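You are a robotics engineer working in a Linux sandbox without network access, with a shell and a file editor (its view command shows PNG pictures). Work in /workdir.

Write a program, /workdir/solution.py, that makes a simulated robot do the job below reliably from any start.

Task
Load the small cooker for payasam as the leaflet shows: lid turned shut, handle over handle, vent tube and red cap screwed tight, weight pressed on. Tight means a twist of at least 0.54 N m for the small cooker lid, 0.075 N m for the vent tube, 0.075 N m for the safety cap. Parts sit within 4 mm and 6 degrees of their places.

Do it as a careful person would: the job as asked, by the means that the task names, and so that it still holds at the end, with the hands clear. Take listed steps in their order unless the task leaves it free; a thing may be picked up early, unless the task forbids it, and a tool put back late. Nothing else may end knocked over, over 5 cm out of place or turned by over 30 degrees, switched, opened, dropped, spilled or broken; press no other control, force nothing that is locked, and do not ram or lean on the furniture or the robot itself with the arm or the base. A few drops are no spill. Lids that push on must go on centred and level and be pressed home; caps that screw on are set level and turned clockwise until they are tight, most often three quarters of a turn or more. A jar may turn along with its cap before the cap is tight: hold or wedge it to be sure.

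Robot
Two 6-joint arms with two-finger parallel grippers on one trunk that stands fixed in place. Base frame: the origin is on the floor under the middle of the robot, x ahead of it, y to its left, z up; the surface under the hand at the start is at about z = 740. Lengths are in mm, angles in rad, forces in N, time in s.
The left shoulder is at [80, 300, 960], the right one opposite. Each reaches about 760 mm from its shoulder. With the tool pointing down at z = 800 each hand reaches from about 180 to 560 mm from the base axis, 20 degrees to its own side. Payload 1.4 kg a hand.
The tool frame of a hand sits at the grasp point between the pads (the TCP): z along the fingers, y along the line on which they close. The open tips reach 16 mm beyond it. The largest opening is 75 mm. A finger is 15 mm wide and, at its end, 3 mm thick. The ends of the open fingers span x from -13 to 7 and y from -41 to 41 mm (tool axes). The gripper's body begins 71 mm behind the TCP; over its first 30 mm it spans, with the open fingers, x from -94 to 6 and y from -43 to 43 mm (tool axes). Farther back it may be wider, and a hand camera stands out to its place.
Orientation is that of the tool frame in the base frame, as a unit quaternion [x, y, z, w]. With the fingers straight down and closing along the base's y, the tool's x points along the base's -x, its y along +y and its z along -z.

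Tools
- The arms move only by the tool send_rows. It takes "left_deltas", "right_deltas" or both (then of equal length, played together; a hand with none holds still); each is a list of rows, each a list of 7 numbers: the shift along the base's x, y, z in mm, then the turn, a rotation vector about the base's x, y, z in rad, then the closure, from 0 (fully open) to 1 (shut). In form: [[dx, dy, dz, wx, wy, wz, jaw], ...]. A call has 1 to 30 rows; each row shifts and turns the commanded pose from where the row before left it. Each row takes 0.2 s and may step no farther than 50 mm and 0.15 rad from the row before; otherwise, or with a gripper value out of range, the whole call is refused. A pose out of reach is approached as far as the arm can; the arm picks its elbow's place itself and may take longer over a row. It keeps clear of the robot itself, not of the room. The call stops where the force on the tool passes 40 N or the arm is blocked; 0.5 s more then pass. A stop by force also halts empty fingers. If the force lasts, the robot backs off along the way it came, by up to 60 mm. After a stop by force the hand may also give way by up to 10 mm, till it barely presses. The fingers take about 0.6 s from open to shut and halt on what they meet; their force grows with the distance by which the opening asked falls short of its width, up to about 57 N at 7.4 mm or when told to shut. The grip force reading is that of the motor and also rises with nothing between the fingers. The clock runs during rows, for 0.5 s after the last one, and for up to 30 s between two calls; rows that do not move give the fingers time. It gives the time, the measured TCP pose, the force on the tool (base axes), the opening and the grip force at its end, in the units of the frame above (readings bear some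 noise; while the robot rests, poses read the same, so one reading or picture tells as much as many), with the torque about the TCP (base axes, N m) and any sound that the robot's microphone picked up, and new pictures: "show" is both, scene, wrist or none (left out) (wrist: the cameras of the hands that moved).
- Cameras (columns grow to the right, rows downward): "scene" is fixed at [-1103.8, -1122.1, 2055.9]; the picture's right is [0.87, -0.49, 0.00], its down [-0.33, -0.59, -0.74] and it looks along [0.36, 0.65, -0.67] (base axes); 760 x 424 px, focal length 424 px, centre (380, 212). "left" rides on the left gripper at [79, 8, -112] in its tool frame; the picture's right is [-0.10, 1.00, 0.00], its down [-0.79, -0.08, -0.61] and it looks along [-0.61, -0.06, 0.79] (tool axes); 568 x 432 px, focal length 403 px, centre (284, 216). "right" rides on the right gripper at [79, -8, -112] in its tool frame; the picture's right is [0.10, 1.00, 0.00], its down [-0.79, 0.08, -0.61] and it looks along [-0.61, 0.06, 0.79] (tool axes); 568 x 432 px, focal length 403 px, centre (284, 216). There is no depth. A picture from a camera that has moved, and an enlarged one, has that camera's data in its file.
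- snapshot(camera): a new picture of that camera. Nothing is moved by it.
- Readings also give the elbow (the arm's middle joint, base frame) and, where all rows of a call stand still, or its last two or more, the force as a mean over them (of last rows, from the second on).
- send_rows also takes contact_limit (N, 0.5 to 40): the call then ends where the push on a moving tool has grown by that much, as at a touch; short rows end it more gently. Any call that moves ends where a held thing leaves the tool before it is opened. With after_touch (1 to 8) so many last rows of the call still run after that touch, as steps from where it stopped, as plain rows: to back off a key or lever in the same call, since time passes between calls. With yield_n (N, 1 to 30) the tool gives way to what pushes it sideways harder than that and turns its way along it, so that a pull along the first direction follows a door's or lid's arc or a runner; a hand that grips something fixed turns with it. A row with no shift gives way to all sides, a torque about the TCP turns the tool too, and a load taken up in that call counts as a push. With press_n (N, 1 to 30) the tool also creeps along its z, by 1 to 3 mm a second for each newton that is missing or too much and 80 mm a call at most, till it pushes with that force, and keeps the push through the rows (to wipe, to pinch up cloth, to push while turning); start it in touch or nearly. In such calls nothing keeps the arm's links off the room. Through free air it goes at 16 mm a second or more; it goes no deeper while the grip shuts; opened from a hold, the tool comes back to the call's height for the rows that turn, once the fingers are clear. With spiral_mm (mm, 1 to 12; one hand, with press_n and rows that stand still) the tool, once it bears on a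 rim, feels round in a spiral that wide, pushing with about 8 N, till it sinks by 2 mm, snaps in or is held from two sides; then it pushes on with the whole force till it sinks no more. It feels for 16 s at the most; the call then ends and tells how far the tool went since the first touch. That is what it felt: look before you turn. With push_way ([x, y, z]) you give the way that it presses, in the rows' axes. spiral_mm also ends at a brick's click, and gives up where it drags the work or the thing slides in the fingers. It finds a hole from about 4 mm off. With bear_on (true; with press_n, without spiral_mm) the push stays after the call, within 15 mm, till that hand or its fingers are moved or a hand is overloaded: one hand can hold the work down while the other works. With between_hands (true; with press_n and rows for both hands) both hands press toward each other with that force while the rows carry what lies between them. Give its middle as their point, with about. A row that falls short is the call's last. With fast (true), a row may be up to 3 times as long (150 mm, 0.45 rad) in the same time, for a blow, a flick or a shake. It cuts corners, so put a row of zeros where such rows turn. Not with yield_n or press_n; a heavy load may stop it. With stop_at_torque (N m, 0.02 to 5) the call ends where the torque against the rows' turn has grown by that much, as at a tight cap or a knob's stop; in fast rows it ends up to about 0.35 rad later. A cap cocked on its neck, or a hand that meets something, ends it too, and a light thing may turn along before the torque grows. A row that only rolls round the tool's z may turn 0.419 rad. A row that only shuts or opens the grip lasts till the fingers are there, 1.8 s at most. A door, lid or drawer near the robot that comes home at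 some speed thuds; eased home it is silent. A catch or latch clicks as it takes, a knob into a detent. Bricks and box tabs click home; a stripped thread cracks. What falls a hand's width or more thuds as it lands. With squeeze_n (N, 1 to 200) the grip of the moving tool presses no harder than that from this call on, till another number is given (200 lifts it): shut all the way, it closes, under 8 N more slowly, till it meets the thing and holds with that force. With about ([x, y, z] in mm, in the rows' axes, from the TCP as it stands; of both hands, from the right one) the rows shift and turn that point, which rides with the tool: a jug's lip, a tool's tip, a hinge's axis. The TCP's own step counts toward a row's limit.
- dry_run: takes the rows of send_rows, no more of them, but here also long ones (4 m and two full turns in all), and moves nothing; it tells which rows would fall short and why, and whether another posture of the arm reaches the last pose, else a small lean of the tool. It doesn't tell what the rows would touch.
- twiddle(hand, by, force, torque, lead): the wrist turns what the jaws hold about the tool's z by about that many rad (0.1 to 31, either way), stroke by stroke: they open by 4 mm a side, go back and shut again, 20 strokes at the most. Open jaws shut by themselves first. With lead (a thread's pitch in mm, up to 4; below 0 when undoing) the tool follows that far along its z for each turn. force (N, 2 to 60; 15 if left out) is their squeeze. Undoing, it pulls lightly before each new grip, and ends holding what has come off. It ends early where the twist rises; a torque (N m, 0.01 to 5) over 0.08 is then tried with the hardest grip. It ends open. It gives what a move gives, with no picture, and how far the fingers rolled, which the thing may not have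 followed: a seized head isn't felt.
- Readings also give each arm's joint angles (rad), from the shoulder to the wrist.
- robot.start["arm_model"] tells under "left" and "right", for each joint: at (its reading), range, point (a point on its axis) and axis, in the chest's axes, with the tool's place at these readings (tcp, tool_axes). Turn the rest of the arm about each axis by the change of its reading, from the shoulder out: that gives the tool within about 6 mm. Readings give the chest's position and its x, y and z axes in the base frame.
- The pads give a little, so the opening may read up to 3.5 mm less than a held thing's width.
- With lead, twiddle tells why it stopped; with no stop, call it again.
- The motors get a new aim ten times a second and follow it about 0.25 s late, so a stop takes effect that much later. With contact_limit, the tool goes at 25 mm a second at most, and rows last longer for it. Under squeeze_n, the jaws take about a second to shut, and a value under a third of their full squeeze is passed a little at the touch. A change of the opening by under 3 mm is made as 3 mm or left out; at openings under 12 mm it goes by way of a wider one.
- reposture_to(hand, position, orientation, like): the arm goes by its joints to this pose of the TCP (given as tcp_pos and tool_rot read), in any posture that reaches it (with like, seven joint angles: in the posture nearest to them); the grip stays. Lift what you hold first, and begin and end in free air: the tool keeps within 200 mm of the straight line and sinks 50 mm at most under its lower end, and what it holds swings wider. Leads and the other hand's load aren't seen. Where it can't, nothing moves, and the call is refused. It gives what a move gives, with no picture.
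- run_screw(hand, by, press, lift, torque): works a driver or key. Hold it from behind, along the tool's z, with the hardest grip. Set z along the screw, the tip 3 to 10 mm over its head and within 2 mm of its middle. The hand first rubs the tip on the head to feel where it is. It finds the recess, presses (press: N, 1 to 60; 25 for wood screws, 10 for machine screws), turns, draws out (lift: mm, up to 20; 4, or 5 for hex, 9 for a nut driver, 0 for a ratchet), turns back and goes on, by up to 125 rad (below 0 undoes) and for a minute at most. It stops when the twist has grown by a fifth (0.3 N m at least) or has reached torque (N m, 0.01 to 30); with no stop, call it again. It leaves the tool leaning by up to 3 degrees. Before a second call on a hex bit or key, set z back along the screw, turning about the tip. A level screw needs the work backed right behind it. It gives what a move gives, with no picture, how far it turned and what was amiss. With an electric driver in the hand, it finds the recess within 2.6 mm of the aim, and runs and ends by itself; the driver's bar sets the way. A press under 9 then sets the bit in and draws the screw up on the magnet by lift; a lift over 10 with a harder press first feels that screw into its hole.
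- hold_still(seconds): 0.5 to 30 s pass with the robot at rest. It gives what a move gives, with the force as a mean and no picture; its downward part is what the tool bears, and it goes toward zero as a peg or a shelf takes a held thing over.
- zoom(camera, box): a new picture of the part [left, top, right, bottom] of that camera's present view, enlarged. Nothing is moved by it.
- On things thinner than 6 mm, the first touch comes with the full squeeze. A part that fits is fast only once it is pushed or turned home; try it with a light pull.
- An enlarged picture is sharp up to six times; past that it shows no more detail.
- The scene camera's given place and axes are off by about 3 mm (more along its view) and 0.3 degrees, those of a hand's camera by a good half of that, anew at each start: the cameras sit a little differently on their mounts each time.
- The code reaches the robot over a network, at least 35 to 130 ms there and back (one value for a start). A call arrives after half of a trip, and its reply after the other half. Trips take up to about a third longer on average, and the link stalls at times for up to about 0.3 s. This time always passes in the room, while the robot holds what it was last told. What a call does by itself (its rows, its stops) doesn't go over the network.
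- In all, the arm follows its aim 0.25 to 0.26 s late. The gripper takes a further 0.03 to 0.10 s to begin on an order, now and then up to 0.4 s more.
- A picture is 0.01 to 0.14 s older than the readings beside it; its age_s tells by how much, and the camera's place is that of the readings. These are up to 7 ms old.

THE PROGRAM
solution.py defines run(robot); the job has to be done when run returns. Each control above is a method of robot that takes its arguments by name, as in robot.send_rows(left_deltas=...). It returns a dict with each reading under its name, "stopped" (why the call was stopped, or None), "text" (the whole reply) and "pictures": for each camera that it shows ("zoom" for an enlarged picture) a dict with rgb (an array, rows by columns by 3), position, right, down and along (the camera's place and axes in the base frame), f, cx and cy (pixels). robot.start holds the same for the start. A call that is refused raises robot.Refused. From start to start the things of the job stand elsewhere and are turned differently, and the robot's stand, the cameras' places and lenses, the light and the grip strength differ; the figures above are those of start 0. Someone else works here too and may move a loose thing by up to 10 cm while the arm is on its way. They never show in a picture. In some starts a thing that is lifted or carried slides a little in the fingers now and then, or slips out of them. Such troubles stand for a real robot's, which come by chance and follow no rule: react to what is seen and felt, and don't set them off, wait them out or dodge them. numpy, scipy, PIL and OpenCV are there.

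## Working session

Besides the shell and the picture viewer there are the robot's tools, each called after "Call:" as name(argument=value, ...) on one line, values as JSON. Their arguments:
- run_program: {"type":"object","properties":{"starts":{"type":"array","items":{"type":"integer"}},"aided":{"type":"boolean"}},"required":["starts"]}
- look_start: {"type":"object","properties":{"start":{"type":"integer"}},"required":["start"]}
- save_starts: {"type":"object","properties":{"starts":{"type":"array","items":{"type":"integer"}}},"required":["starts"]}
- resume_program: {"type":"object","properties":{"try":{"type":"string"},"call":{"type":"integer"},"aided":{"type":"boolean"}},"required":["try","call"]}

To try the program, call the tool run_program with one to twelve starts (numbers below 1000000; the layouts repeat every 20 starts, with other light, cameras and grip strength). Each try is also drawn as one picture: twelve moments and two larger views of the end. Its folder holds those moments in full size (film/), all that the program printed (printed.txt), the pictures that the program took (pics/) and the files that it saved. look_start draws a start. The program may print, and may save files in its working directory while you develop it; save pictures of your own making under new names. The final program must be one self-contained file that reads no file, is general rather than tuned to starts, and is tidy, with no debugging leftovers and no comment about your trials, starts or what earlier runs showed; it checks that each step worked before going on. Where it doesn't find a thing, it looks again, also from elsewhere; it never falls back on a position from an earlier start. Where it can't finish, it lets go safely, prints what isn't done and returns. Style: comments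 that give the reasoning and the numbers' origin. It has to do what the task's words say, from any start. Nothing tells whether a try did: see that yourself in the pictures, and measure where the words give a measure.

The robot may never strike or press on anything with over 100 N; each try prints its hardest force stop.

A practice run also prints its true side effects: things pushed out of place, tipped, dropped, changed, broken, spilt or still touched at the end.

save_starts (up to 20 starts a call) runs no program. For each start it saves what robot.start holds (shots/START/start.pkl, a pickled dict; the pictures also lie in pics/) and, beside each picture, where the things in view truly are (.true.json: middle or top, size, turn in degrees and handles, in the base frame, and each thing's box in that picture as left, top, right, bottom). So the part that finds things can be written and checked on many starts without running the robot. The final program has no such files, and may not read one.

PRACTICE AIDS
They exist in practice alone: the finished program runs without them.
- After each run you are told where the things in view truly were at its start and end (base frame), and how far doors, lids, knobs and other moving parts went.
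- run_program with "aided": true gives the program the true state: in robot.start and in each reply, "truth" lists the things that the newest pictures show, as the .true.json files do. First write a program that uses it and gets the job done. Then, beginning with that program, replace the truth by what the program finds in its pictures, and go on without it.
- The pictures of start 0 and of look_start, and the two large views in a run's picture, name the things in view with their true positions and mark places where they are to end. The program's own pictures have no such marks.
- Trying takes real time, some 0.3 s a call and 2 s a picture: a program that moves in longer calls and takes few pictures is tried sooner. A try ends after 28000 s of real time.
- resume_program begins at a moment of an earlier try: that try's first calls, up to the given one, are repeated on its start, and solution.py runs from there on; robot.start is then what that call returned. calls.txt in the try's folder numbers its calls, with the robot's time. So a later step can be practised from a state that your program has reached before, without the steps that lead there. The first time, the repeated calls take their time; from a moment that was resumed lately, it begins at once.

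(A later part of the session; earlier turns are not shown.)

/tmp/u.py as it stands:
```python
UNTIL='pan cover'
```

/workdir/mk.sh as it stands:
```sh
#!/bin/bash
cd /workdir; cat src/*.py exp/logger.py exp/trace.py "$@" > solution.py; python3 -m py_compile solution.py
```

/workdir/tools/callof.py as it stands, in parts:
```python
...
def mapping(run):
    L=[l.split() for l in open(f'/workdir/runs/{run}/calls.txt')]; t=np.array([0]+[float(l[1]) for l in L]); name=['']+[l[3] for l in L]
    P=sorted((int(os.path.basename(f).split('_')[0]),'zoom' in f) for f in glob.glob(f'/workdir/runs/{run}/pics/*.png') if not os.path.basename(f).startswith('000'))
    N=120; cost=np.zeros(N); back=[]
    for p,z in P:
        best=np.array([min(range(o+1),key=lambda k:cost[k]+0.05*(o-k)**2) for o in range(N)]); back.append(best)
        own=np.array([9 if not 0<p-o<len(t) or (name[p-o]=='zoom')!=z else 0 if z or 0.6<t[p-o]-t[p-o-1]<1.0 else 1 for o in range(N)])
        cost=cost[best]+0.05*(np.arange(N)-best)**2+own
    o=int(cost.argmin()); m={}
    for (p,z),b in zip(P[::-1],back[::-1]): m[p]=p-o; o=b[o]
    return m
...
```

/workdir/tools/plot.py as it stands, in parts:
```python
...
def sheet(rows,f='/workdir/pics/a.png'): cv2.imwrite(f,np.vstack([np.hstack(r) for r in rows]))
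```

View /workdir/pics/a.png

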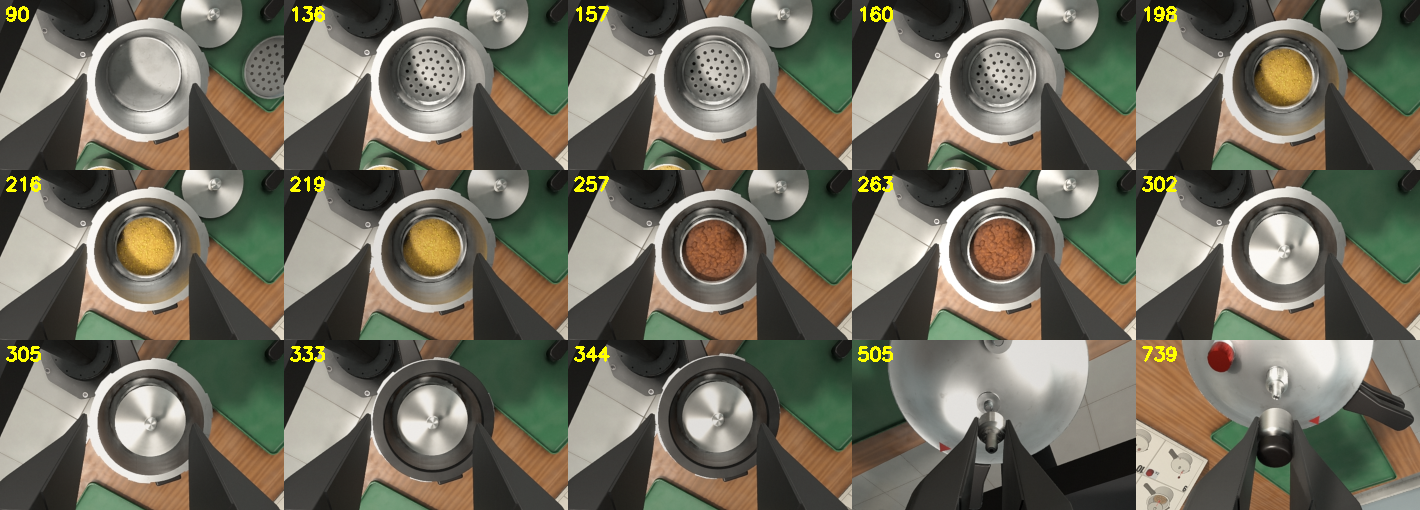

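Call:
run_program(starts=[210,211,212,213,214,215,216,217])

```text
start 210: the program ran to its end; ended at 4208 s after 1769 calls; force stops 0; side effects: none; picture: runs/066_start210/film.png
truly, at the start (base frame, mm): small cooker middle [403.0, -184.0, 801.0], turned 179.0 degrees; cooker grid middle [533.0, 13.0, 753.0], turned 89.0 degrees; dal pan middle [360.0, -365.0, 762.0], turned 90.0 degrees; jaggery pan middle [510.0, -365.0, 762.0], turned 90.0 degrees; pan cover middle [373.0, 17.0, 757.0], turned 89.0 degrees; rubber gasket middle [435.0, -605.0, 749.0], turned 90.0 degrees; small cooker lid middle [458.0, 212.0, 769.0], turned -91.0 degrees; vent tube middle [607.0, -310.0, 750.0], turned -49.0 degrees; safety cap middle [322.0, -577.0, 751.0], turned -7.0 degrees; whistle weight middle [361.0, -454.0, 756.0], turned 5.0 degrees; green tray middle [456.0, 155.0, 746.0], turned -91.0 degrees; green tray middle [435.0, -505.0, 746.0], turned -90.0 degrees
truly, at the end (base frame, mm): small cooker middle [294.0, -126.0, 801.0], turned 146.0 degrees; small cooker lid middle [289.0, -125.0, 877.0], turned 148.0 degrees; vent tube middle [607.0, -310.0, 750.0], turned -49.0 degrees; safety cap middle [322.0, -577.0, 751.0], turned -7.0 degrees; whistle weight middle [361.0, -454.0, 757.0], turned 25.0 degrees; green tray middle [457.0, 155.0, 746.0], turned -91.0 degrees
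Trouble: the right hand was stopped on its way (stopped in row 4 (right hand): the held thing left the tool; the commanded pose is now the measured one).
Trouble: the grid is not where it was.
Trouble: the lid slipped out of the fingers.
Trouble: the fingers did not close on the lid as they should.
Trouble: the lid does not turn shut.
Trouble: the lid does not turn shut.
Trouble: the lid does not turn shut.
Trouble: the lid does not turn shut.
Not done: turn the lid shut; screw on the vent tube; screw on the red cap; press on the weight; take the hands clear.

start 211: the program ran to its end; ended at 1278 s after 614 calls; force stops 0; side effects: none; picture: runs/066_start211/film.png
truly, at the start (base frame, mm): small cooker middle [486.0, -133.0, 801.0], turned 180.0 degrees; cooker grid middle [586.0, 73.0, 753.0], turned 95.0 degrees; dal pan middle [416.0, -314.0, 762.0], turned -66.0 degrees; jaggery pan middle [556.0, -321.0, 762.0], turned 89.0 degrees; pan cover middle [426.0, 58.0, 757.0], turned 95.0 degrees; rubber gasket middle [478.0, -560.0, 749.0], turned 89.0 degrees; small cooker lid middle [487.0, 262.0, 769.0], turned -85.0 degrees; vent tube middle [689.0, -373.0, 750.0], turned -145.0 degrees; safety cap middle [480.0, -425.0, 751.0], turned 89.0 degrees; whistle weight middle [359.0, -506.0, 756.0], turned 13.0 degrees; green tray middle [480.0, -460.0, 746.0], turned -91.0 degrees; green tray middle [493.0, 205.0, 746.0], turned -85.0 degrees
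truly, at the end (base frame, mm): small cooker middle [341.0, -96.0, 801.0], turned 145.0 degrees; small cooker lid middle [337.0, -92.0, 877.0], turned 144.0 degrees; vent tube middle [376.0, -121.0, 909.0], turned -2.0 degrees; safety cap middle [417.0, -152.0, 901.0], turned -148.0 degrees; whistle weight middle [376.0, -121.0, 929.0], turned -52.0 degrees; green tray middle [480.0, -460.0, 746.0], turned -91.0 degrees; green tray middle [493.0, 205.0, 746.0], turned -85.0 degrees
Done.

start 212: the program ran to its end; ended at 1875 s after 842 calls; force stops 0; side effects: none; picture: runs/066_start212/film.png
truly, at the start (base frame, mm): small cooker middle [352.0, 23.0, 801.0], turned -176.0 degrees; cooker grid middle [438.0, 237.0, 753.0], turned 93.0 degrees; dal pan middle [294.0, -165.0, 762.0], turned 89.0 degrees; jaggery pan middle [444.0, -168.0, 762.0], turned 89.0 degrees; pan cover middle [278.0, 230.0, 757.0], turned 93.0 degrees; rubber gasket middle [365.0, -406.0, 749.0], turned 89.0 degrees; small cooker lid middle [349.0, 430.0, 769.0], turned -87.0 degrees; vent tube middle [468.0, -286.0, 754.0], turned 21.0 degrees; safety cap middle [354.0, -249.0, 751.0], turned 121.0 degrees; whistle weight middle [240.0, -283.0, 756.0], turned -26.0 degrees; green tray middle [352.0, 373.0, 746.0], turned -87.0 degrees; green tray middle [366.0, -306.0, 746.0], turned -91.0 degrees; cooker leaflet middle [658.0, -69.0, 873.0], turned -93.0 degrees
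truly, at the end (base frame, mm): small cooker middle [320.0, 19.0, 801.0], turned 132.0 degrees; small cooker lid middle [317.0, 23.0, 877.0], turned 132.0 degrees; vent tube middle [349.0, -13.0, 909.0], turned -170.0 degrees; safety cap middle [383.0, -51.0, 901.0], turned -90.0 degrees; whistle weight middle [349.0, -13.0, 929.0], turned -118.0 degrees; green tray middle [352.0, 373.0, 746.0], turned -87.0 degrees; green tray middle [366.0, -306.0, 746.0], turned -91.0 degrees; yellow tray middle [340.0, -715.0, 757.0], turned -90.0 degrees
Trouble: the dal pan is not where it was.
Trouble: the pan cover is not where it was.
Trouble: the lid is not where it was.
Trouble: the fingers met something beside the weight.
Done.

start 213: the program ran to its end; ended at 1506 s after 730 calls; force stops 0; side effects: none; picture: runs/066_start213/film.png
truly, at the start (base frame, mm): small cooker middle [411.0, -81.0, 801.0], turned 177.0 degrees; cooker grid middle [461.0, 107.0, 753.0], turned 85.0 degrees; dal pan middle [310.0, -265.0, 762.0], turned 90.0 degrees; jaggery pan middle [460.0, -265.0, 762.0], turned 90.0 degrees; pan cover middle [302.0, 120.0, 757.0], turned 85.0 degrees; rubber gasket middle [400.0, -507.0, 749.0], turned 96.0 degrees; small cooker lid middle [398.0, 310.0, 769.0], turned -95.0 degrees; vent tube middle [508.0, -378.0, 754.0], turned 140.0 degrees; safety cap middle [304.0, -385.0, 751.0], turned 111.0 degrees; whistle weight middle [214.0, -351.0, 752.0], turned 118.0 degrees; green tray middle [393.0, 253.0, 746.0], turned -95.0 degrees; green tray middle [385.0, -405.0, 746.0], turned -90.0 degrees
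truly, at the end (base frame, mm): small cooker middle [304.0, -43.0, 801.0], turned 140.0 degrees; small cooker lid middle [301.0, -39.0, 877.0], turned 139.0 degrees; vent tube middle [337.0, -71.0, 909.0], turned -177.0 degrees; safety cap middle [377.0, -105.0, 901.0], turned -128.0 degrees; whistle weight middle [337.0, -71.0, 929.0], turned -173.0 degrees; green tray middle [385.0, -405.0, 746.0], turned -90.0 degrees; green tray middle [393.0, 253.0, 746.0], turned -95.0 degrees
Done.

start 214: the program ran to its end; ended at 1433 s after 717 calls; force stops 0; side effects: none; picture: runs/066_start214/film.png
truly, at the start (base frame, mm): small cooker middle [539.0, 12.0, 801.0], turned -180.0 degrees; cooker grid middle [622.0, 205.0, 753.0], turned 92.0 degrees; dal pan middle [460.0, -165.0, 762.0], turned 90.0 degrees; jaggery pan middle [610.0, -165.0, 762.0], turned 90.0 degrees; pan cover middle [462.0, 199.0, 757.0], turned 92.0 degrees; rubber gasket middle [535.0, -405.0, 749.0], turned 90.0 degrees; small cooker lid middle [533.0, 399.0, 769.0], turned -88.0 degrees; vent tube middle [732.0, -245.0, 750.0], turned 89.0 degrees; safety cap middle [414.0, -367.0, 751.0], turned 132.0 degrees; whistle weight middle [419.0, -289.0, 756.0], turned -3.0 degrees; green tray middle [536.0, 342.0, 746.0], turned -88.0 degrees; green tray middle [535.0, -305.0, 746.0], turned -90.0 degrees
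truly, at the end (base frame, mm): small cooker middle [392.0, 29.0, 801.0], turned 135.0 degrees; small cooker lid middle [389.0, 33.0, 877.0], turned 135.0 degrees; vent tube middle [423.0, -1.0, 909.0], turned 91.0 degrees; safety cap middle [460.0, -38.0, 901.0], turned -133.0 degrees; whistle weight middle [423.0, -1.0, 929.0], turned -146.0 degrees; green tray middle [536.0, 342.0, 746.0], turned -88.0 degrees; green tray middle [535.0, -305.0, 746.0], turned -90.0 degrees
Trouble: the gasket is not where it was.
Done.

start 215: the program ran to its end; ended at 3054 s after 1270 calls; force stops 0; side effects: none; picture: runs/066_start215/film.png
truly, at the start (base frame, mm): small cooker middle [461.0, -82.0, 801.0], turned -179.0 degrees; cooker grid middle [541.0, 96.0, 753.0], turned 90.0 degrees; dal pan middle [360.0, -277.0, 762.0], turned 93.0 degrees; jaggery pan middle [509.0, -269.0, 762.0], turned 93.0 degrees; pan cover middle [381.0, 95.0, 757.0], turned 90.0 degrees; rubber gasket middle [492.0, -506.0, 749.0], turned -158.0 degrees; small cooker lid middle [459.0, 293.0, 769.0], turned -90.0 degrees; vent tube middle [596.0, -363.0, 754.0], turned 23.0 degrees; safety cap middle [399.0, -367.0, 751.0], turned -136.0 degrees; whistle weight middle [329.0, -443.0, 756.0], turned -15.0 degrees; green tray middle [441.0, -413.0, 746.0], turned -87.0 degrees; green tray middle [460.0, 236.0, 746.0], turned -90.0 degrees
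truly, at the end (base frame, mm): small cooker middle [301.0, -44.0, 801.0], turned 143.0 degrees; small cooker lid middle [297.0, -40.0, 877.0], turned 143.0 degrees; vent tube middle [596.0, -363.0, 754.0], turned 21.0 degrees; safety cap middle [399.0, -367.0, 751.0], turned -136.0 degrees; whistle weight middle [330.0, -441.0, 757.0], turned 74.0 degrees; cooker leaflet middle [746.0, -5.0, 873.0], turned -84.0 degrees; green tray middle [441.0, -413.0, 746.0], turned -87.0 degrees; green tray middle [460.0, 236.0, 746.0], turned -90.0 degrees
Trouble: the vent tube is nowhere to be seen.
Trouble: the lid is not where it was.
Trouble: the vent tube is nowhere to be seen.
Trouble: the vent tube is nowhere to be seen.
Trouble: the vent tube is nowhere to be seen.
Trouble: the vent tube is nowhere to be seen.
Trouble: the vent tube is nowhere to be seen.
Trouble: the vent tube is nowhere to be seen.
Not done: screw on the vent tube; screw on the red cap; press on the weight; take the hands clear.

start 216: the program ran to its end; ended at 2140 s after 991 calls; force stops 0; side effects: none; picture: runs/066_start216/film.png
truly, at the start (base frame, mm): small cooker middle [395.0, -132.0, 801.0], turned -178.0 degrees; cooker grid middle [514.0, 56.0, 753.0], turned 85.0 degrees; dal pan middle [320.0, -323.0, 762.0], turned 91.0 degrees; jaggery pan middle [470.0, -319.0, 762.0], turned 91.0 degrees; pan cover middle [305.0, 55.0, 757.0], turned 90.0 degrees; rubber gasket middle [438.0, -525.0, 749.0], turned 9.0 degrees; small cooker lid middle [390.0, 275.0, 769.0], turned 0.0 degrees; vent tube middle [471.0, -399.0, 754.0], turned 103.0 degrees; safety cap middle [221.0, -267.0, 747.0], turned -180.0 degrees; whistle weight middle [281.0, -557.0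, 756.0], turned -52.0 degrees; green tray middle [385.0, 195.0, 746.0], turned -90.0 degrees; green tray middle [398.0, -461.0, 746.0], turned -89.0 degrees
truly, at the end (base frame, mm): small cooker middle [337.0, -66.0, 801.0], turned 104.0 degrees; small cooker lid middle [346.0, -60.0, 877.0], turned 91.0 degrees; vent tube middle [347.0, -108.0, 909.0], turned -29.0 degrees; safety cap middle [348.0, -160.0, 901.0], turned 6.0 degrees; whistle weight middle [347.0, -108.0, 929.0], turned 87.0 degrees; green tray middle [398.0, -461.0, 746.0], turned -89.0 degrees; green tray middle [385.0, 195.0, 746.0], turned -90.0 degrees
Trouble: the dal pan is not where it was.
Trouble: the cooker is not where it was.
Trouble: the lid does not hang in the fingers as it should.
Trouble: the lid does not hang in the fingers as it should.
Trouble: the lid is not where it was.
Done.

start 217: the program ran to its end; ended at 1626 s after 732 calls; force stops 0; side effects: none; picture: runs/066_start217/film.png
truly, at the start (base frame, mm): small cooker middle [415.0, -120.0, 801.0], turned 175.0 degrees; cooker grid middle [495.0, 77.0, 753.0], turned 88.0 degrees; dal pan middle [369.0, -310.0, 762.0], turned 83.0 degrees; jaggery pan middle [497.0, -316.0, 762.0], turned 90.0 degrees; pan cover middle [335.0, 83.0, 757.0], turned 88.0 degrees; rubber gasket middle [424.0, -557.0, 749.0], turned 90.0 degrees; small cooker lid middle [422.0, 277.0, 769.0], turned -92.0 degrees; vent tube middle [547.0, -496.0, 754.0], turned 17.0 degrees; safety cap middle [471.0, -427.0, 751.0], turned 115.0 degrees; whistle weight middle [307.0, -460.0, 756.0], turned 43.0 degrees; green tray middle [423.0, -457.0, 746.0], turned -90.0 degrees; green tray middle [420.0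, 220.0, 746.0], turned -92.0 degrees
truly, at the end (base frame, mm): small cooker middle [303.0, -55.0, 801.0], turned 140.0 degrees; small cooker lid middle [299.0, -51.0, 877.0], turned 139.0 degrees; vent tube middle [336.0, -82.0, 909.0], turned -47.0 degrees; safety cap middle [375.0, -116.0, 901.0], turned -116.0 degrees; whistle weight middle [336.0, -82.0, 929.0], turned 150.0 degrees; green tray middle [423.0, -457.0, 746.0], turned -90.0 degrees; green tray middle [420.0, 220.0, 746.0], turned -92.0 degrees
Trouble: the gasket is not where it was.
Trouble: the fingers met something beside the weight.
Done.
```

```bash
cd /workdir && cat > tools/sheet.py <<'EOF'
# sheet.py RUN from to [cols] [width] [all] -> pics/a.png : an unaided try's own pictures with numbers in a range
import sys,glob,os,cv2,numpy as np
run,a,b=sys.argv[1],int(sys.argv[2]),int(sys.argv[3]); cols=int(sys.argv[4]) if len(sys.argv)>4 else 6; w=int(sys.argv[5]) if len(sys.argv)>5 else 236
num=lambda f:int(os.path.basename(f).split('_')[0])
fs=[f for f in sorted(glob.glob(f'/workdir/runs/{run}/pics/*.png'),key=num) if a<=num(f)<=b and (len(sys.argv)>6 or 'zoom' not in f)]
print(len(fs),[num(f) for f in fs][:60]); ims=[]
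for f in fs[:48]:
    im=cv2.imread(f); im=cv2.resize(im if 'zoom' in f else im[:340],(w,int(w*0.6)),interpolation=cv2.INTER_AREA); cv2.putText(im,os.path.basename(f)[:-4].replace('_left','L').replace('_right','R').replace('_zoom','z'),(3,16),0,0.5,(0,255,255),2); ims.append(im)
while len(ims)%cols: ims.append(ims[0]*0)
cv2.imwrite('/workdir/pics/a.png',np.vstack([np.hstack(ims[k:k+cols]) for k in range(0,len(ims),cols)]))
EOF
python3 tools/sheet.py 066_start216 480 790
```

```text
58 [484, 488, 499, 502, 505, 512, 525, 527, 529, 531, 534, 536, 538, 540, 544, 547, 549, 551, 553, 555, 557, 559, 565, 569, 573, 577, 580, 590, 594, 597, 610, 614, 625, 628, 632, 637, 640, 650, 653, 658, 670, 674, 684, 687, 691, 703, 706, 711, 713, 725, 729, 733, 737, 753, 757, 762, 774, 787]
```

View /workdir/pics/a.png

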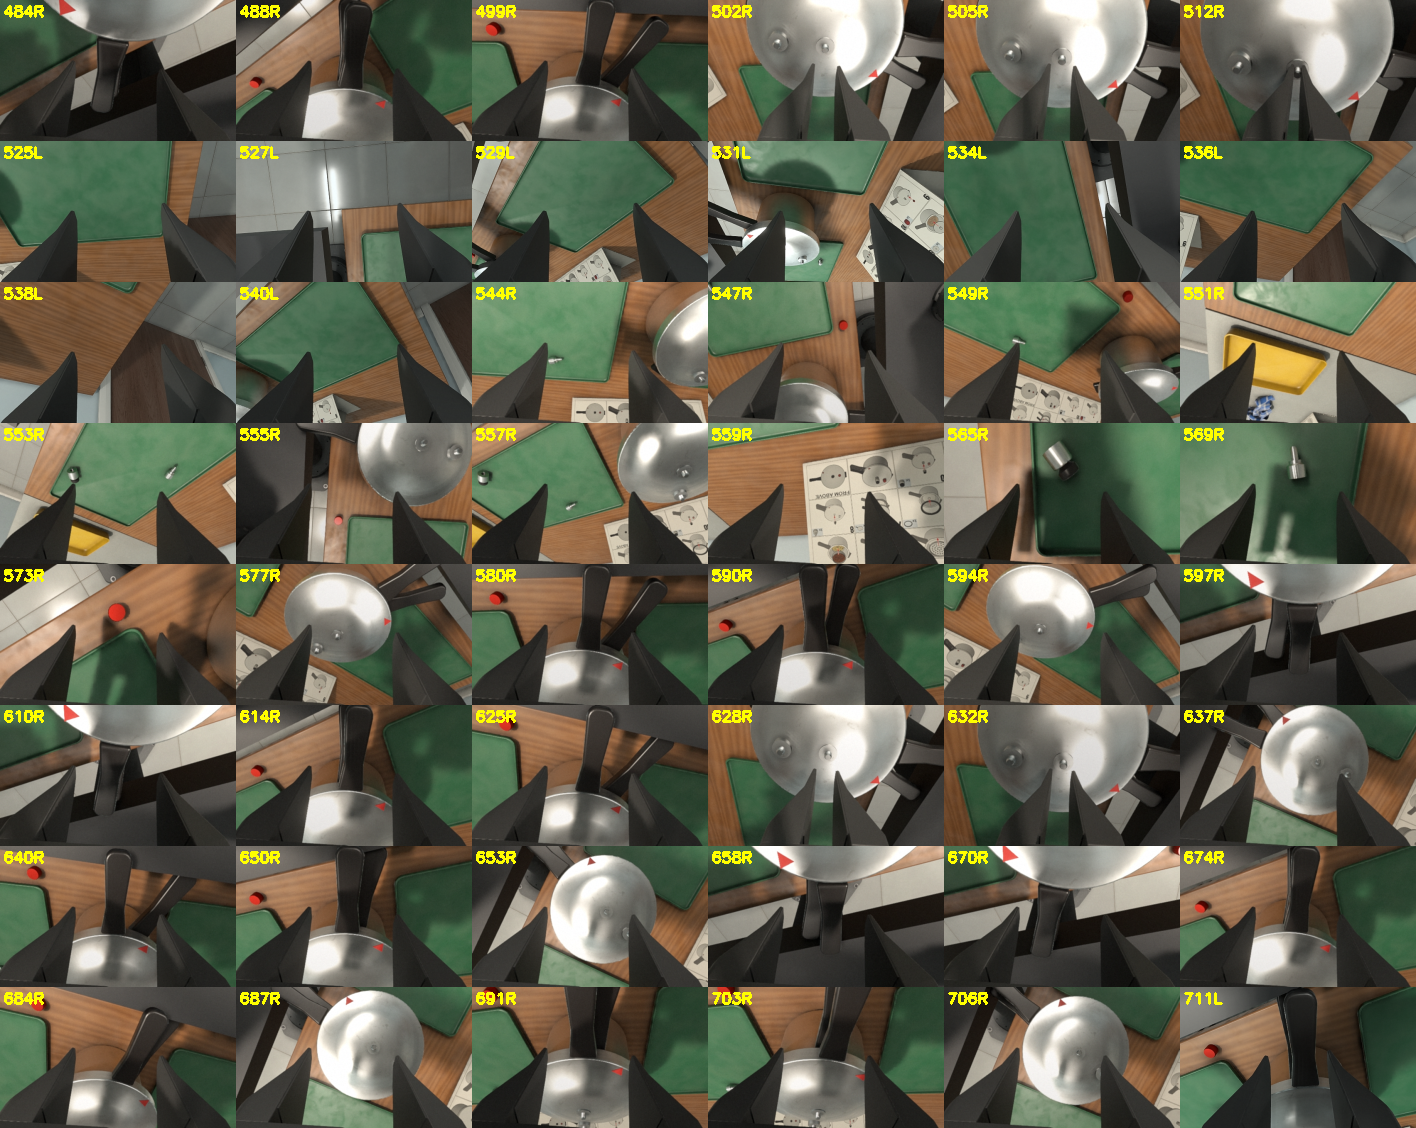

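```bash
cd /workdir && python3 tools/sheet.py 066_start210 400 800 | cut -c1-400; cat exp/m3.py; cat exp/trace.py; sed -n 12,60p exp/logger.py; cat last.sh
```

```text
81 [403, 406, 411, 414, 417, 423, 426, 433, 442, 445, 448, 452, 456, 458, 464, 466, 474, 482, 486, 490, 494, 498, 504, 507, 522, 526, 530, 534, 537, 539, 549, 554, 559, 562, 565, 572, 589, 593, 603, 607, 610, 623, 626, 631, 635, 646, 648, 651, 653, 656, 658, 660, 662, 666, 668, 670, 672, 674, 676, 678]

wrapf(Hand,'sink',lambda r,h,d:say(' sink',d,round(r,1),h.force))
wrapf(Job,'see_lid',lambda r,s:say('see_lid',r,f'apart{wrap(s.lid.yaw-s.cooker.yaw)/DEG:.1f}',tell('lid'),tell('cooker')))
wrapf(Job,'tighten_lid',lambda r,s:say('tighten',r))
wrapf(Job,'twist',lambda r,s,h,p,a:say('twist',p.name,round(a/DEG),'M',r,tell(p.name)))
wrapf(Job,'on_post',lambda r,s,p,v:say('on_post',p.name,r,tell(p.name),tell('cooker')))
@traced
def run(R):
    J=begin(R)
    steps=[(p.name,J.load,p) for p in J.layers]+[('lid',J.close_lid),('vent tube',J.screw_on,J.vent),('red cap',J.screw_on,J.cap),('weight',J.press_on,J.weight)]
    for name,*step in steps:
        if name in [p.name for p in J.table.loaded] or name in globals().get('SKIP',()): continue
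        if not attempt(J,*step): print('GAVE UP',name); return
        checkpoint(name)
        if name==globals().get('UNTIL'): break
    J.table.park(*J.rig.hands)
wrapf(Job,'see_handles',lambda r,s,h:say('see_handles',f'lid{s.lid.yaw/DEG:.1f} apart{s.apart/DEG:.1f}',tell('lid'),tell('cooker')))


import traceback, inspect as _inspect
TN={'cooker':'small cooker','grid':'cooker grid','dal pan':'dal pan','jaggery pan':'jaggery pan','pan cover':'pan cover','gasket':'rubber gasket','lid':'small cooker lid','vent tube':'vent tube','red cap':'safety cap','weight':'whistle weight'}
DEV={}
def tplace(name):
    t=DEV['R'].truth.get(TN[name])
    if t is None: return None
    c=np.array(t['centre'],float)
    return c-{'cooker':42.7,'lid':48}.get(name,0)*heading(t['yaw']*DEG)-UP*(t['size'][2]/2 if name not in('vent tube','red cap','weight') else 0)
def say(*a): DEV['R'].say(len(DEV['R'].log),*a)
def tell(name,rel=True):
    p=tplace(name)
    if p is None: return ''
    t=DEV['R'].truth[TN[name]]; c=tplace('cooker')
    return f"TRUE{p-(c if rel and name!='cooker' else 0)} y{t['yaw']:.0f} t{t['tilt']}"
def wrapf(owner,name,after):
    f=owner[name] if isinstance(owner,dict) else getattr(owner,name)
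    def g(*a,**k):
        r=f(*a,**k); after(r,*a,**k); return r
    if isinstance(owner,dict): owner[name]=g
    else: setattr(owner,name,g)
def who(shape):
    return next((p.name for p in DEV['J'].table.parts if shape in(p.shape,p.slim)),{'holes':'grid'}.get(shape.__qualname__.split('.')[0],shape.__name__))
def after_fit(r,shape,views,guess,*a,**k):
    caller=_inspect.stack()[2].function
    k=2
    while caller in('g','<lambda>','<genexpr>','fit_part','fit_turned','<dictcomp>','<listcomp>'): k+=1; caller=_inspect.stack()[k].function
    if caller in('find_large','calibrate_mount','find_small') or r.support<.3 and 'covered' in str(shape): return
    n=who(shape); e=''
    if n in TN and tplace(n) is not None:
        p=next(p for p in DEV['J'].table.parts if p.name==n); e=f"err{(apply(r.T,UP*p.height/2) if p.small else r.place)-tplace(n)}"
    say(' fit',caller,n,views[0].hand.side[0],f's{r.support:.2f} n{r.count} d{r.place-guess[:3,3]} tilt{angle_between(r.T[:3,2],UP)/DEG:.1f}',e)
    DEV['fits'].append((len(DEV['R'].log),n,r.T,guess,views[0].camera,r.support))
wrapf(globals(),'fit',after_fit)
wrapf(globals(),'fit_holes',lambda r,v,g,*a:after_fit(r,holes,[v],g))
def holes(): pass
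wrapf(globals(),'find_small',lambda r,part,*a:say(' small',part.name,*((f's{r.support:.2f} n{r.count} tilt{angle_between(r.T[:3,2],UP)/DEG:.0f}','err',None if tplace(part.name) is None else apply(r.T,UP*part.height/2)-tplace(part.name)) if r else ())))
wrapf(globals(),'find_large',lambda r,part,*a:say(' large',part.name,r and f's{r.support:.2f} err{None if tplace(part.name) is None else r.place-tplace(part.name)}'))
wrapf(globals(),'calibrate',lambda r,*a:say('calib',round(r[1],2)))
wrapf(globals(),'lower',lambda r,h,*a:say(' lower',round(r,1),h.force))
wrapf(Hand,'grip',lambda r,h,*a:say(' grip',r,h.force))
wrapf(Handler,'plan',lambda r,s,part,*a,**k:say('plan',part.name,r and f'{r.hand.side} {r.good:.2f} pick{r.pick[:3,3].round()} z{r.pick[:3,2]} place{r.place[:3,3].round()} z{r.place[:3,2]} w{r.grasp.width}'))
wrapf(Job,'inspect',lambda r,s,part,*a:say('inspect',part.name,r,*((part.place-s.cooker.place,tell(part.name)) if r else ())))
_Tinit=Trouble.__init__
def _ti(s,*a): _Tinit(s,*a); say('TROUBLE',*a)
Trouble.__init__=_ti
_Jinit=Job.__init__
def _ji(s,robot): _Jinit(s,robot); DEV['J']=s
Job.__init__=_ji
def state_of(J):
    t=J.table
    return dict(cal=[(h.offsets,h.stand,h.mount,h.drift,h.jaw) for h in J.rig.hands],T=[p.T for p in t.parts],loaded=[p.name for p in t.loaded],trays=t.trays,top=t.top,
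        leaflet=t.leaflet and (t.leaflet.solids[0].low,t.leaflet.solids[0].high,t.leaflet.T))
def checkpoint(name):
    DEV['cp'][name]=(len(DEV['R'].log),pickle.dumps(state_of(DEV['J']))); say('CHECKPOINT',name)
def begin(R):
    J=Job(R); t=J.table
    if 'STATE' not in globals():
        attempt(J,t.survey); checkpoint('survey'); return J
    s=pickle.loads(STATE)
    for h,c in zip(J.rig.hands,s['cal']): h.offsets,h.stand,h.mount,h.drift,h.jaw=c; h.look()
    for p,T in zip(t.parts,s['T']): p.T=T
    t.loaded=[p for n in s['loaded'] for p in t.parts if p.name==n]; t.trays=s['trays']; t.top=s['top']
    t.furniture=[Thing("tray", TRAY_SOLIDS, pose(Rz(yaw), (x, y, TABLE))) for x, y, yaw in t.trays]
    if s['leaflet']: t.leaflet=Thing('leaflet',[Box(*np.array(s['leaflet'][:2]).T)],s['leaflet'][2])
    return J
def traced(main):
    def run(robot):
        R=DEV['R']=Logged(robot); DEV['fits']=[]; DEV['cp']={}
        try: main(R)
        except Exception as e:
            R.say('CRASH',traceback.format_exc().replace('\n','\n# ')); print('CRASH',repr(e)[:150])
        J=DEV['J']; R.save(dict(fits=DEV['fits'],cp=DEV['cp'],cal=[[h.offsets,h.stand,h.mount] for h in J.rig.hands]))
    return run
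wrapf(Job,'nudge',lambda r,s,p,w,l:say('nudged',p.name,w[:2],f'lag{l:.1f}',tell(p.name)))
wrapf(Job,'rides',lambda r,s,p:say('see_tilt',r,f'a{angle_between(s.table.latest[0]-p.middle,UP)/DEG:.0f} est{angle_between(p.T[:3,2],UP)/DEG:.1f}',p.T[:2,2],p.place-s.cooker.place,tell(p.name)))
wrapf(Job,'take_out',lambda r,s,p:say('take_out',tell(p.part.name),tell('dal pan')))
        def call(**kw):
            r=getattr(s._r,n)(**kw); s.note_truth(r)
            s.log.append((n,kw,r))
            extra=[l for l in r['text'].split('\n') if not l.startswith(('left_','right_','chest','time','left joints','right joints')) and 'its own' not in l]
            h='left' if 'left_deltas' in kw or kw.get('hand')=='left' else 'right'
            if n not in('zoom','snapshot'):
                s.f.write(f"{len(s.log)} t{r.get('time')} {n} {h} {({k:(len(v) if k.endswith('deltas') else v) for k,v in kw.items()})} p{r.get(h+'_tcp_pos')} F{r.get(h+'_contact_force')} M{r.get(h+'_ft_torque')} w{r.get(h+'_gripper_width')} g{r.get(h+'_gripper_force')} {r['stopped'] or ''} {' | '.join(extra)}\n")
            else: s.f.write(f"{len(s.log)} {n} {kw}\n")
            s.f.flush(); return r
        return call
    def say(s,*a): s.f.write('# '+' '.join(str(x) for x in a)+'\n'); s.f.flush()
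    def save(s,extra=None): pickle.dump((s.start,s.log,extra),open('log.pkl','wb'))
np.set_printoptions(suppress=True,precision=2,linewidth=200)
#!/bin/bash
# last.sh RUN [from] [count] [width]
cd /workdir; grep '^#' runs/$1/log.txt | sed 's/  */ /g; s/\[ /[/g; s/ \]/]/g; s/^# //' | awk -v a=${2:-0} '$1+0>=a || $1!~/^[0-9]/' | head -${3:-80} | cut -c1-${4:-150}
```

View /workdir/pics/a.png

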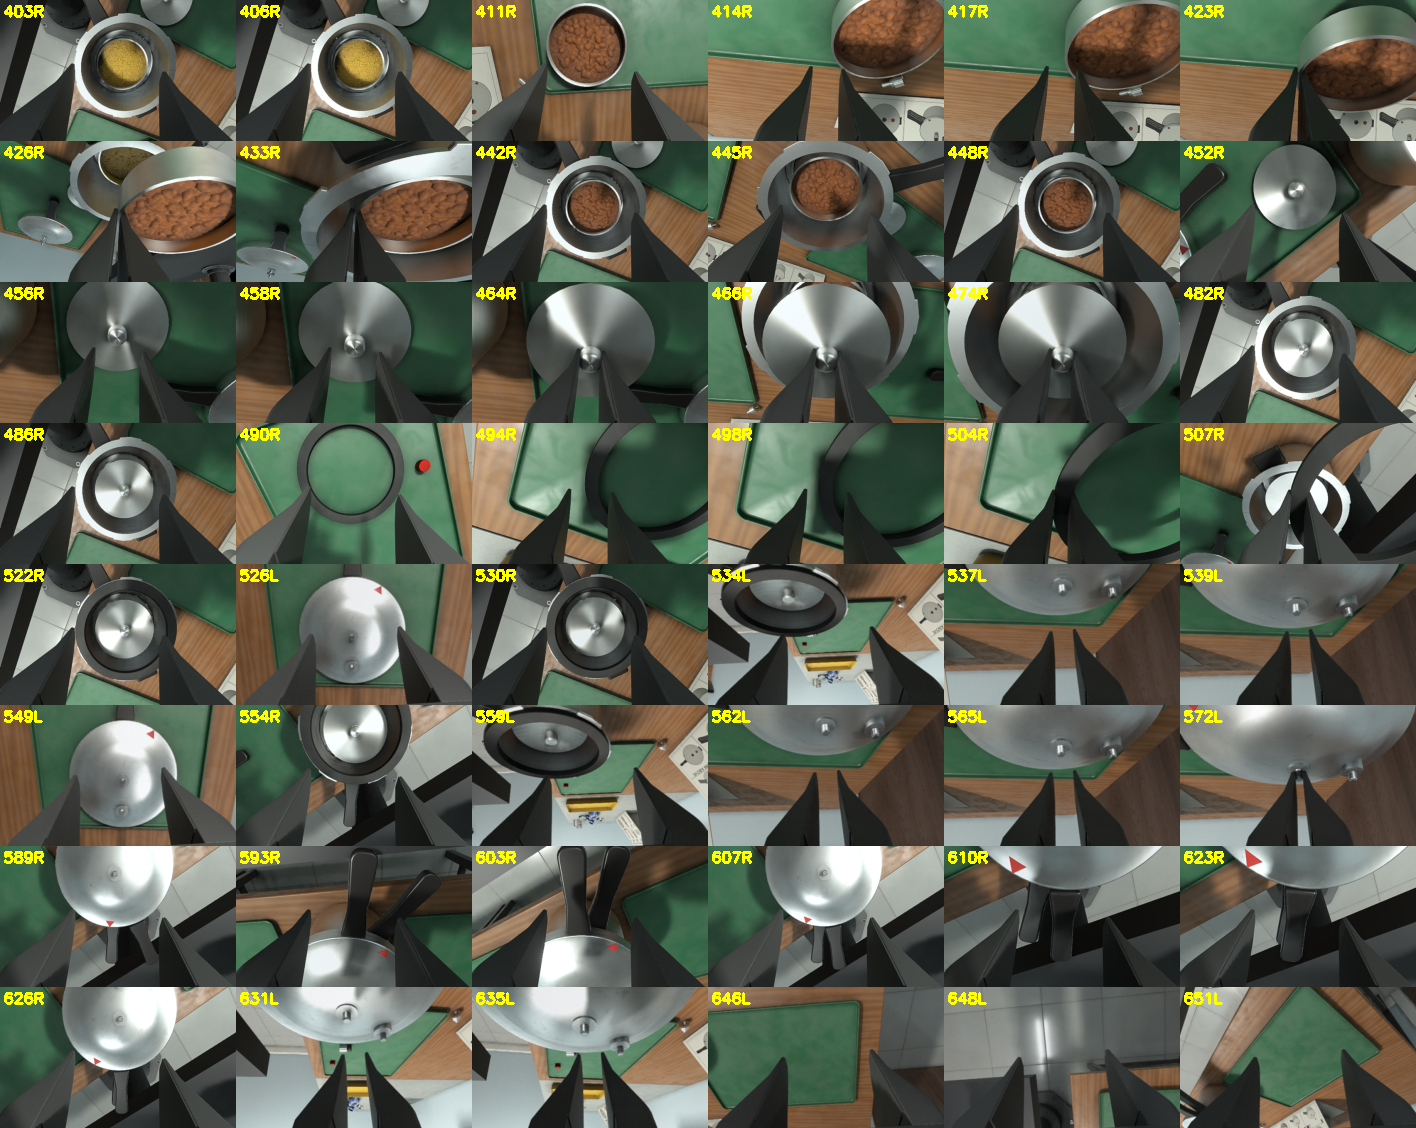

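```bash
cd /workdir && echo "UNTIL='lid'" > /tmp/u.py && ./mk.sh /tmp/u.py exp/m3.py && echo built
```

```text
built
```

Call:
run_program(starts=[210,215,216], aided=true)

```text
start 210: the program ran to its end; ended at 964 s after 442 calls; force stops 0; side effects: none; picture: runs/067_start210/film.png
truly, at the start (base frame, mm): small cooker middle [403.0, -184.0, 801.0], turned 179.0 degrees; cooker grid middle [533.0, 13.0, 753.0], turned 89.0 degrees; dal pan middle [360.0, -365.0, 762.0], turned 90.0 degrees; jaggery pan middle [510.0, -365.0, 762.0], turned 90.0 degrees; pan cover middle [373.0, 17.0, 757.0], turned 89.0 degrees; rubber gasket middle [435.0, -605.0, 749.0], turned 90.0 degrees; small cooker lid middle [458.0, 212.0, 769.0], turned -91.0 degrees; vent tube middle [607.0, -310.0, 750.0], turned -49.0 degrees; safety cap middle [322.0, -577.0, 751.0], turned -7.0 degrees; whistle weight middle [361.0, -454.0, 756.0], turned 5.0 degrees; green tray middle [456.0, 155.0, 746.0], turned -91.0 degrees; green tray middle [435.0, -505.0, 746.0], turned -90.0 degrees
truly, at the end (base frame, mm): small cooker middle [306.0, -126.0, 801.0], turned 144.0 degrees; jaggery pan middle [340.0, -151.0, 805.0], turned 94.0 degrees; small cooker lid middle [302.0, -124.0, 877.0], turned 145.0 degrees; vent tube middle [607.0, -310.0, 750.0], turned -49.0 degrees; safety cap middle [322.0, -577.0, 751.0], turned -7.0 degrees; whistle weight middle [360.0, -446.0, 756.0], turned 93.0 degrees; green tray middle [435.0, -505.0, 746.0], turned -90.0 degrees; green tray middle [457.0, 155.0, 746.0], turned -91.0 degrees
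Trouble: the right hand was stopped on its way (stopped in row 8 (right hand): the held thing left the tool; the commanded pose is now the measured one).
Trouble: the lid is not where it was.

start 215: the program ran to its end; ended at 1642 s after 664 calls; force stops 0; side effects: none; picture: runs/067_start215/film.png
truly, at the start (base frame, mm): small cooker middle [461.0, -82.0, 801.0], turned -179.0 degrees; cooker grid middle [541.0, 96.0, 753.0], turned 90.0 degrees; dal pan middle [360.0, -277.0, 762.0], turned 93.0 degrees; jaggery pan middle [509.0, -269.0, 762.0], turned 93.0 degrees; pan cover middle [381.0, 95.0, 757.0], turned 90.0 degrees; rubber gasket middle [492.0, -506.0, 749.0], turned -158.0 degrees; small cooker lid middle [459.0, 293.0, 769.0], turned -90.0 degrees; vent tube middle [596.0, -363.0, 754.0], turned 23.0 degrees; safety cap middle [399.0, -367.0, 751.0], turned -136.0 degrees; whistle weight middle [329.0, -443.0, 756.0], turned -15.0 degrees; green tray middle [441.0, -413.0, 746.0], turned -87.0 degrees; green tray middle [460.0, 236.0, 746.0], turned -90.0 degrees
truly, at the end (base frame, mm): small cooker middle [306.0, -54.0, 801.0], turned 143.0 degrees; small cooker lid middle [303.0, -51.0, 877.0], turned 142.0 degrees; vent tube middle [596.0, -363.0, 754.0], turned 22.0 degrees; safety cap middle [399.0, -367.0, 751.0], turned -136.0 degrees; whistle weight middle [329.0, -444.0, 757.0], turned 33.0 degrees; green tray middle [441.0, -413.0, 746.0], turned -87.0 degrees; green tray middle [460.0, 236.0, 746.0], turned -90.0 degrees
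Trouble: the vent tube is nowhere to be seen.
Trouble: the fingers met something beside the pan cover.
Trouble: the lid is not where it was.

start 216: the program ran to its end; ended at 742 s after 339 calls; force stops 0; side effects: none; picture: runs/067_start216/film.png
truly, at the start (base frame, mm): small cooker middle [395.0, -132.0, 801.0], turned -178.0 degrees; cooker grid middle [514.0, 56.0, 753.0], turned 85.0 degrees; dal pan middle [320.0, -323.0, 762.0], turned 91.0 degrees; jaggery pan middle [470.0, -319.0, 762.0], turned 91.0 degrees; pan cover middle [305.0, 55.0, 757.0], turned 90.0 degrees; rubber gasket middle [438.0, -525.0, 749.0], turned 9.0 degrees; small cooker lid middle [390.0, 275.0, 769.0], turned 0.0 degrees; vent tube middle [471.0, -399.0, 754.0], turned 103.0 degrees; safety cap middle [221.0, -267.0, 747.0], turned -180.0 degrees; whistle weight middle [281.0, -557.0, 756.0], turned -52.0 degrees; green tray middle [385.0, 195.0, 746.0], turned -90.0 degrees; green tray middle [398.0, -461.0, 746.0], turned -89.0 degrees
truly, at the end (base frame, mm): small cooker middle [307.0, -86.0, 801.0], turned 143.0 degrees; small cooker lid middle [304.0, -83.0, 877.0], turned 143.0 degrees; vent tube middle [470.0, -399.0, 754.0], turned -166.0 degrees; safety cap middle [221.0, -267.0, 747.0], turned -180.0 degrees; whistle weight middle [279.0, -559.0, 757.0], turned -142.0 degrees; green tray middle [398.0, -461.0, 746.0], turned -89.0 degrees; green tray middle [385.0, 195.0, 746.0], turned -90.0 degrees
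Trouble: the lid is not where it was.
```

```bash
cd /workdir && cat src/*.py > solution.py; ./last.sh 067_start215 0 200 | grep -n "small\|TROUBLE" | head -24; echo; for r in 210 215 216; do echo == $r; n=$(grep "CHECKPOINT gasket" runs/067_start$r/log.txt | awk '{print $2}'); ./last.sh 067_start$r $n 200 130 | grep "see_\|tighten\|lower\|grip\|TROUBLE\|regard" | head -24; done
```

```text
9:43 small vent tube
10:43 small weight s0.70 n128 tilt89 err [4.59 -1.12 0.62]
11:48 small vent tube
12:54 small vent tube
13:58 small vent tube
14:64 small vent tube
15:70 small vent tube
16:75 small vent tube
17:80 small red cap s0.62 n85 tilt1 err [5.37 1.48 -0.8]
18:123 small vent tube
19:128 small vent tube
20:133 small vent tube
21:138 small vent tube
22:144 small vent tube
23:149 small vent tube
24:154 small vent tube
25:154 TROUBLE the vent tube is nowhere to be seen
34:196 small vent tube
35:201 small vent tube
36:207 small vent tube
37:213 small vent tube
38:219 small vent tube
39:224 small vent tube
40:230 small vent tube

== 210
361 see_lid False apart127.4 TRUE[117.65 409.86 4.] y-91 t0 TRUE[341.18 -149.87 740.] y141 t0
378 lower 1.1 [0.8 -0.3 1.9]
380 grip 6.7 [-4.5 0.1 7.6]
382 fit regard lid l s0.69 n101 d[-1.38 -0.6 -0.04] tilt1.2 err[4.2 -1.56 1.62]
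391 lower 4.3 [-3.4 6.1 11.1]
399 see_lid False apart25.5 TRUE[0.59 0.07 112.] y167 t0 TRUE[341.18 -149.87 740.] y141 t0
403 TROUBLE the lid is not where it was
406 see_lid True apart25.9 TRUE[0.59 0.07 112.] y167 t0 TRUE[341.18 -149.87 740.] y141 t0
410 fit see_handles <lambda> r s0.55 n31 d[0.05 0.04 0.7] tilt0.0 
410 see_handles lid166.8 apart26.0 TRUE[0.59 0.07 112.] y167 t0 TRUE[341.18 -149.87 740.] y141 t0
415 lower 0.9 [-1.2 -0.2 0.4]
420 fit see_handles <lambda> r s0.30 n17 d[-0.24 -0.24 -0.16] tilt0.0 
420 see_handles lid153.6 apart6.0 TRUE[0.06 -0.34 112.] y153 t0 TRUE[341.71 -149.45 740.] y140 t0
424 see_lid True apart5.0 TRUE[0.06 -0.34 112.] y153 t0 TRUE[341.71 -149.45 740.] y140 t0
427 fit see_handles <lambda> r s0.57 n26 d[-0.07 -0.2 0.34] tilt0.0 
427 see_handles lid153.8 apart13.7 TRUE[0.06 -0.34 112.] y153 t0 TRUE[341.71 -149.45 740.] y140 t0
431 lower 1.0 [0.4 0.7 1.]
432 grip 31.0 [-0.4 -0.7 -0.8]
436 grip 38.2 [-0.6 -2.5 -0.5]
440 fit see_handles <lambda> r s0.06 n3 d[-0.07 -0.02 -0.04] tilt0.0 
440 see_handles lid144.8 apart0.0 TRUE[0.77 -0.43 112.] y145 t0 TRUE[340.55 -151.1 740.] y144 t0
440 tighten 38.2
== 215
574 see_lid False apart131.0 TRUE[117.29 419.45 4.] y-90 t0 TRUE[341.71 -78.45 740.] y140 t0
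584 TROUBLE the lid is not where it was
587 see_lid False apart130.0 TRUE[117.29 419.45 4.] y-90 t0 TRUE[341.71 -78.45 740.] y140 t0
606 lower 1.6 [0.2 -0.8 0.2]
608 grip 6.8 [-2.6 -0.7 4.2]
610 fit regard lid l s0.76 n102 d[-0.65 -0.45 0.51] tilt0.7 err[2.69 -1.79 1.97]
618 lower 3.3 [-0.7 0.7 3.2]
626 see_lid True apart24.0 TRUE[0.43 -0.78 112.] y164 t0 TRUE[340.71 -78.45 740.] y140 t0
631 fit see_handles <lambda> l s0.38 n21 d[-0.01 -0.05 -0.1] tilt0.0 
631 see_handles lid165.1 apart24.0 TRUE[0.43 -0.78 112.] y164 t0 TRUE[340.71 -78.45 740.] y140 t0
636 lower 0.5 [0.6 0.9 0.5]
641 fit see_handles <lambda> l s0.71 n39 d[-0.08 -0.11 -0.47] tilt0.0 
641 see_handles lid152.7 apart12.6 TRUE[0.16 0.48 112.] y152 t0 TRUE[341.23 -78.01 740.] y139 t0
646 see_lid True apart11.9 TRUE[0.16 0.48 112.] y152 t0 TRUE[341.23 -78.01 740.] y139 t0
649 fit see_handles <lambda> r s0.91 n41 d[-0.1 -0.13 -0.51] tilt0.0 
649 see_handles lid151.8 apart12.6 TRUE[0.16 0.48 112.] y152 t0 TRUE[341.23 -78.01 740.] y139 t0
653 lower 1.0 [-0.2 0.3 0.5]
654 grip 31.2 [-0.3 1.9 0.2]
658 grip 35.6 [-0.8 -0.9 0.4]
662 fit see_handles <lambda> r s0.15 n2 d[0.02 0.04 -0.02] tilt0.0 
662 see_handles lid142.4 apart0.0 TRUE[0.72 -0.85 112.] y142 t0 TRUE[340.1 -79.7 740.] y143 t0
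662 tighten 35.6
== 216
255 see_lid False apart-140.0 TRUE[0.29 385.45 4.] y0 t0 TRUE[341.71 -110.45 740.] y140 t0
272 lower 0.3 [1.1 -1.1 1.6]
274 grip 6.7 [-0.4 0.1 8.5]
276 fit regard lid l s0.62 n106 d[-0.09 0.16 0.44] tilt0.5 err[1.82 -0.03 0.74]
276 fit regard lid l s0.61 n106 d[-0.06 0.18 0.41] tilt0.5 err[1.84 -0.01 0.7]
276 fit regard lid l s0.62 n107 d[-0.12 0.09 0.46] tilt0.5 err[1.79 -0.1 0.75]
283 lower 2.1 [1.4 -1.2 3.1]
291 see_lid False apart24.2 TRUE[0.43 0.22 112.] y164 t0 TRUE[341.71 -110.45 740.] y140 t0
297 TROUBLE the lid is not where it was
301 see_lid True apart23.1 TRUE[0.43 0.22 112.] y164 t0 TRUE[341.71 -110.45 740.] y140 t0
306 fit see_handles <lambda> l s0.33 n18 d[-0.09 -0.03 -0.25] tilt0.0 
306 see_handles lid165.0 apart23.1 TRUE[0.43 0.22 112.] y164 t0 TRUE[341.71 -110.45 740.] y140 t0
311 lower 0.4 [-0.4 -0.7 0.3]
316 fit see_handles <lambda> l s0.75 n41 d[-0.02 -0.13 -0.65] tilt0.0 
316 see_handles lid153.0 apart12.9 TRUE[-0.33 -1.09 112.] y152 t0 TRUE[342.71 -109.45 740.] y140 t0
321 see_lid True apart12.5 TRUE[-0.33 -1.09 112.] y152 t0 TRUE[342.71 -109.45 740.] y140 t0
324 fit see_handles <lambda> r s0.78 n36 d[-0.14 -0.13 -0.58] tilt0.0 
324 see_handles lid152.6 apart12.8 TRUE[-0.33 -1.09 112.] y152 t0 TRUE[342.71 -109.45 740.] y140 t0
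328 lower 0.9 [0.4 -0.7 0.]
329 grip 31.1 [0.3 2. 0.7]
333 grip 36.3 [-1.1 0.5 -0.5]
337 fit see_handles <lambda> r s0.00 n0 d[-0.02 -0.03 0.02] tilt0.0 
337 see_handles lid143.0 apart-0.0 TRUE[1.23 -0.19 112.] y143 t0 TRUE[341.1 -111.7 740.] y143 t0
337 tighten 36.3
```

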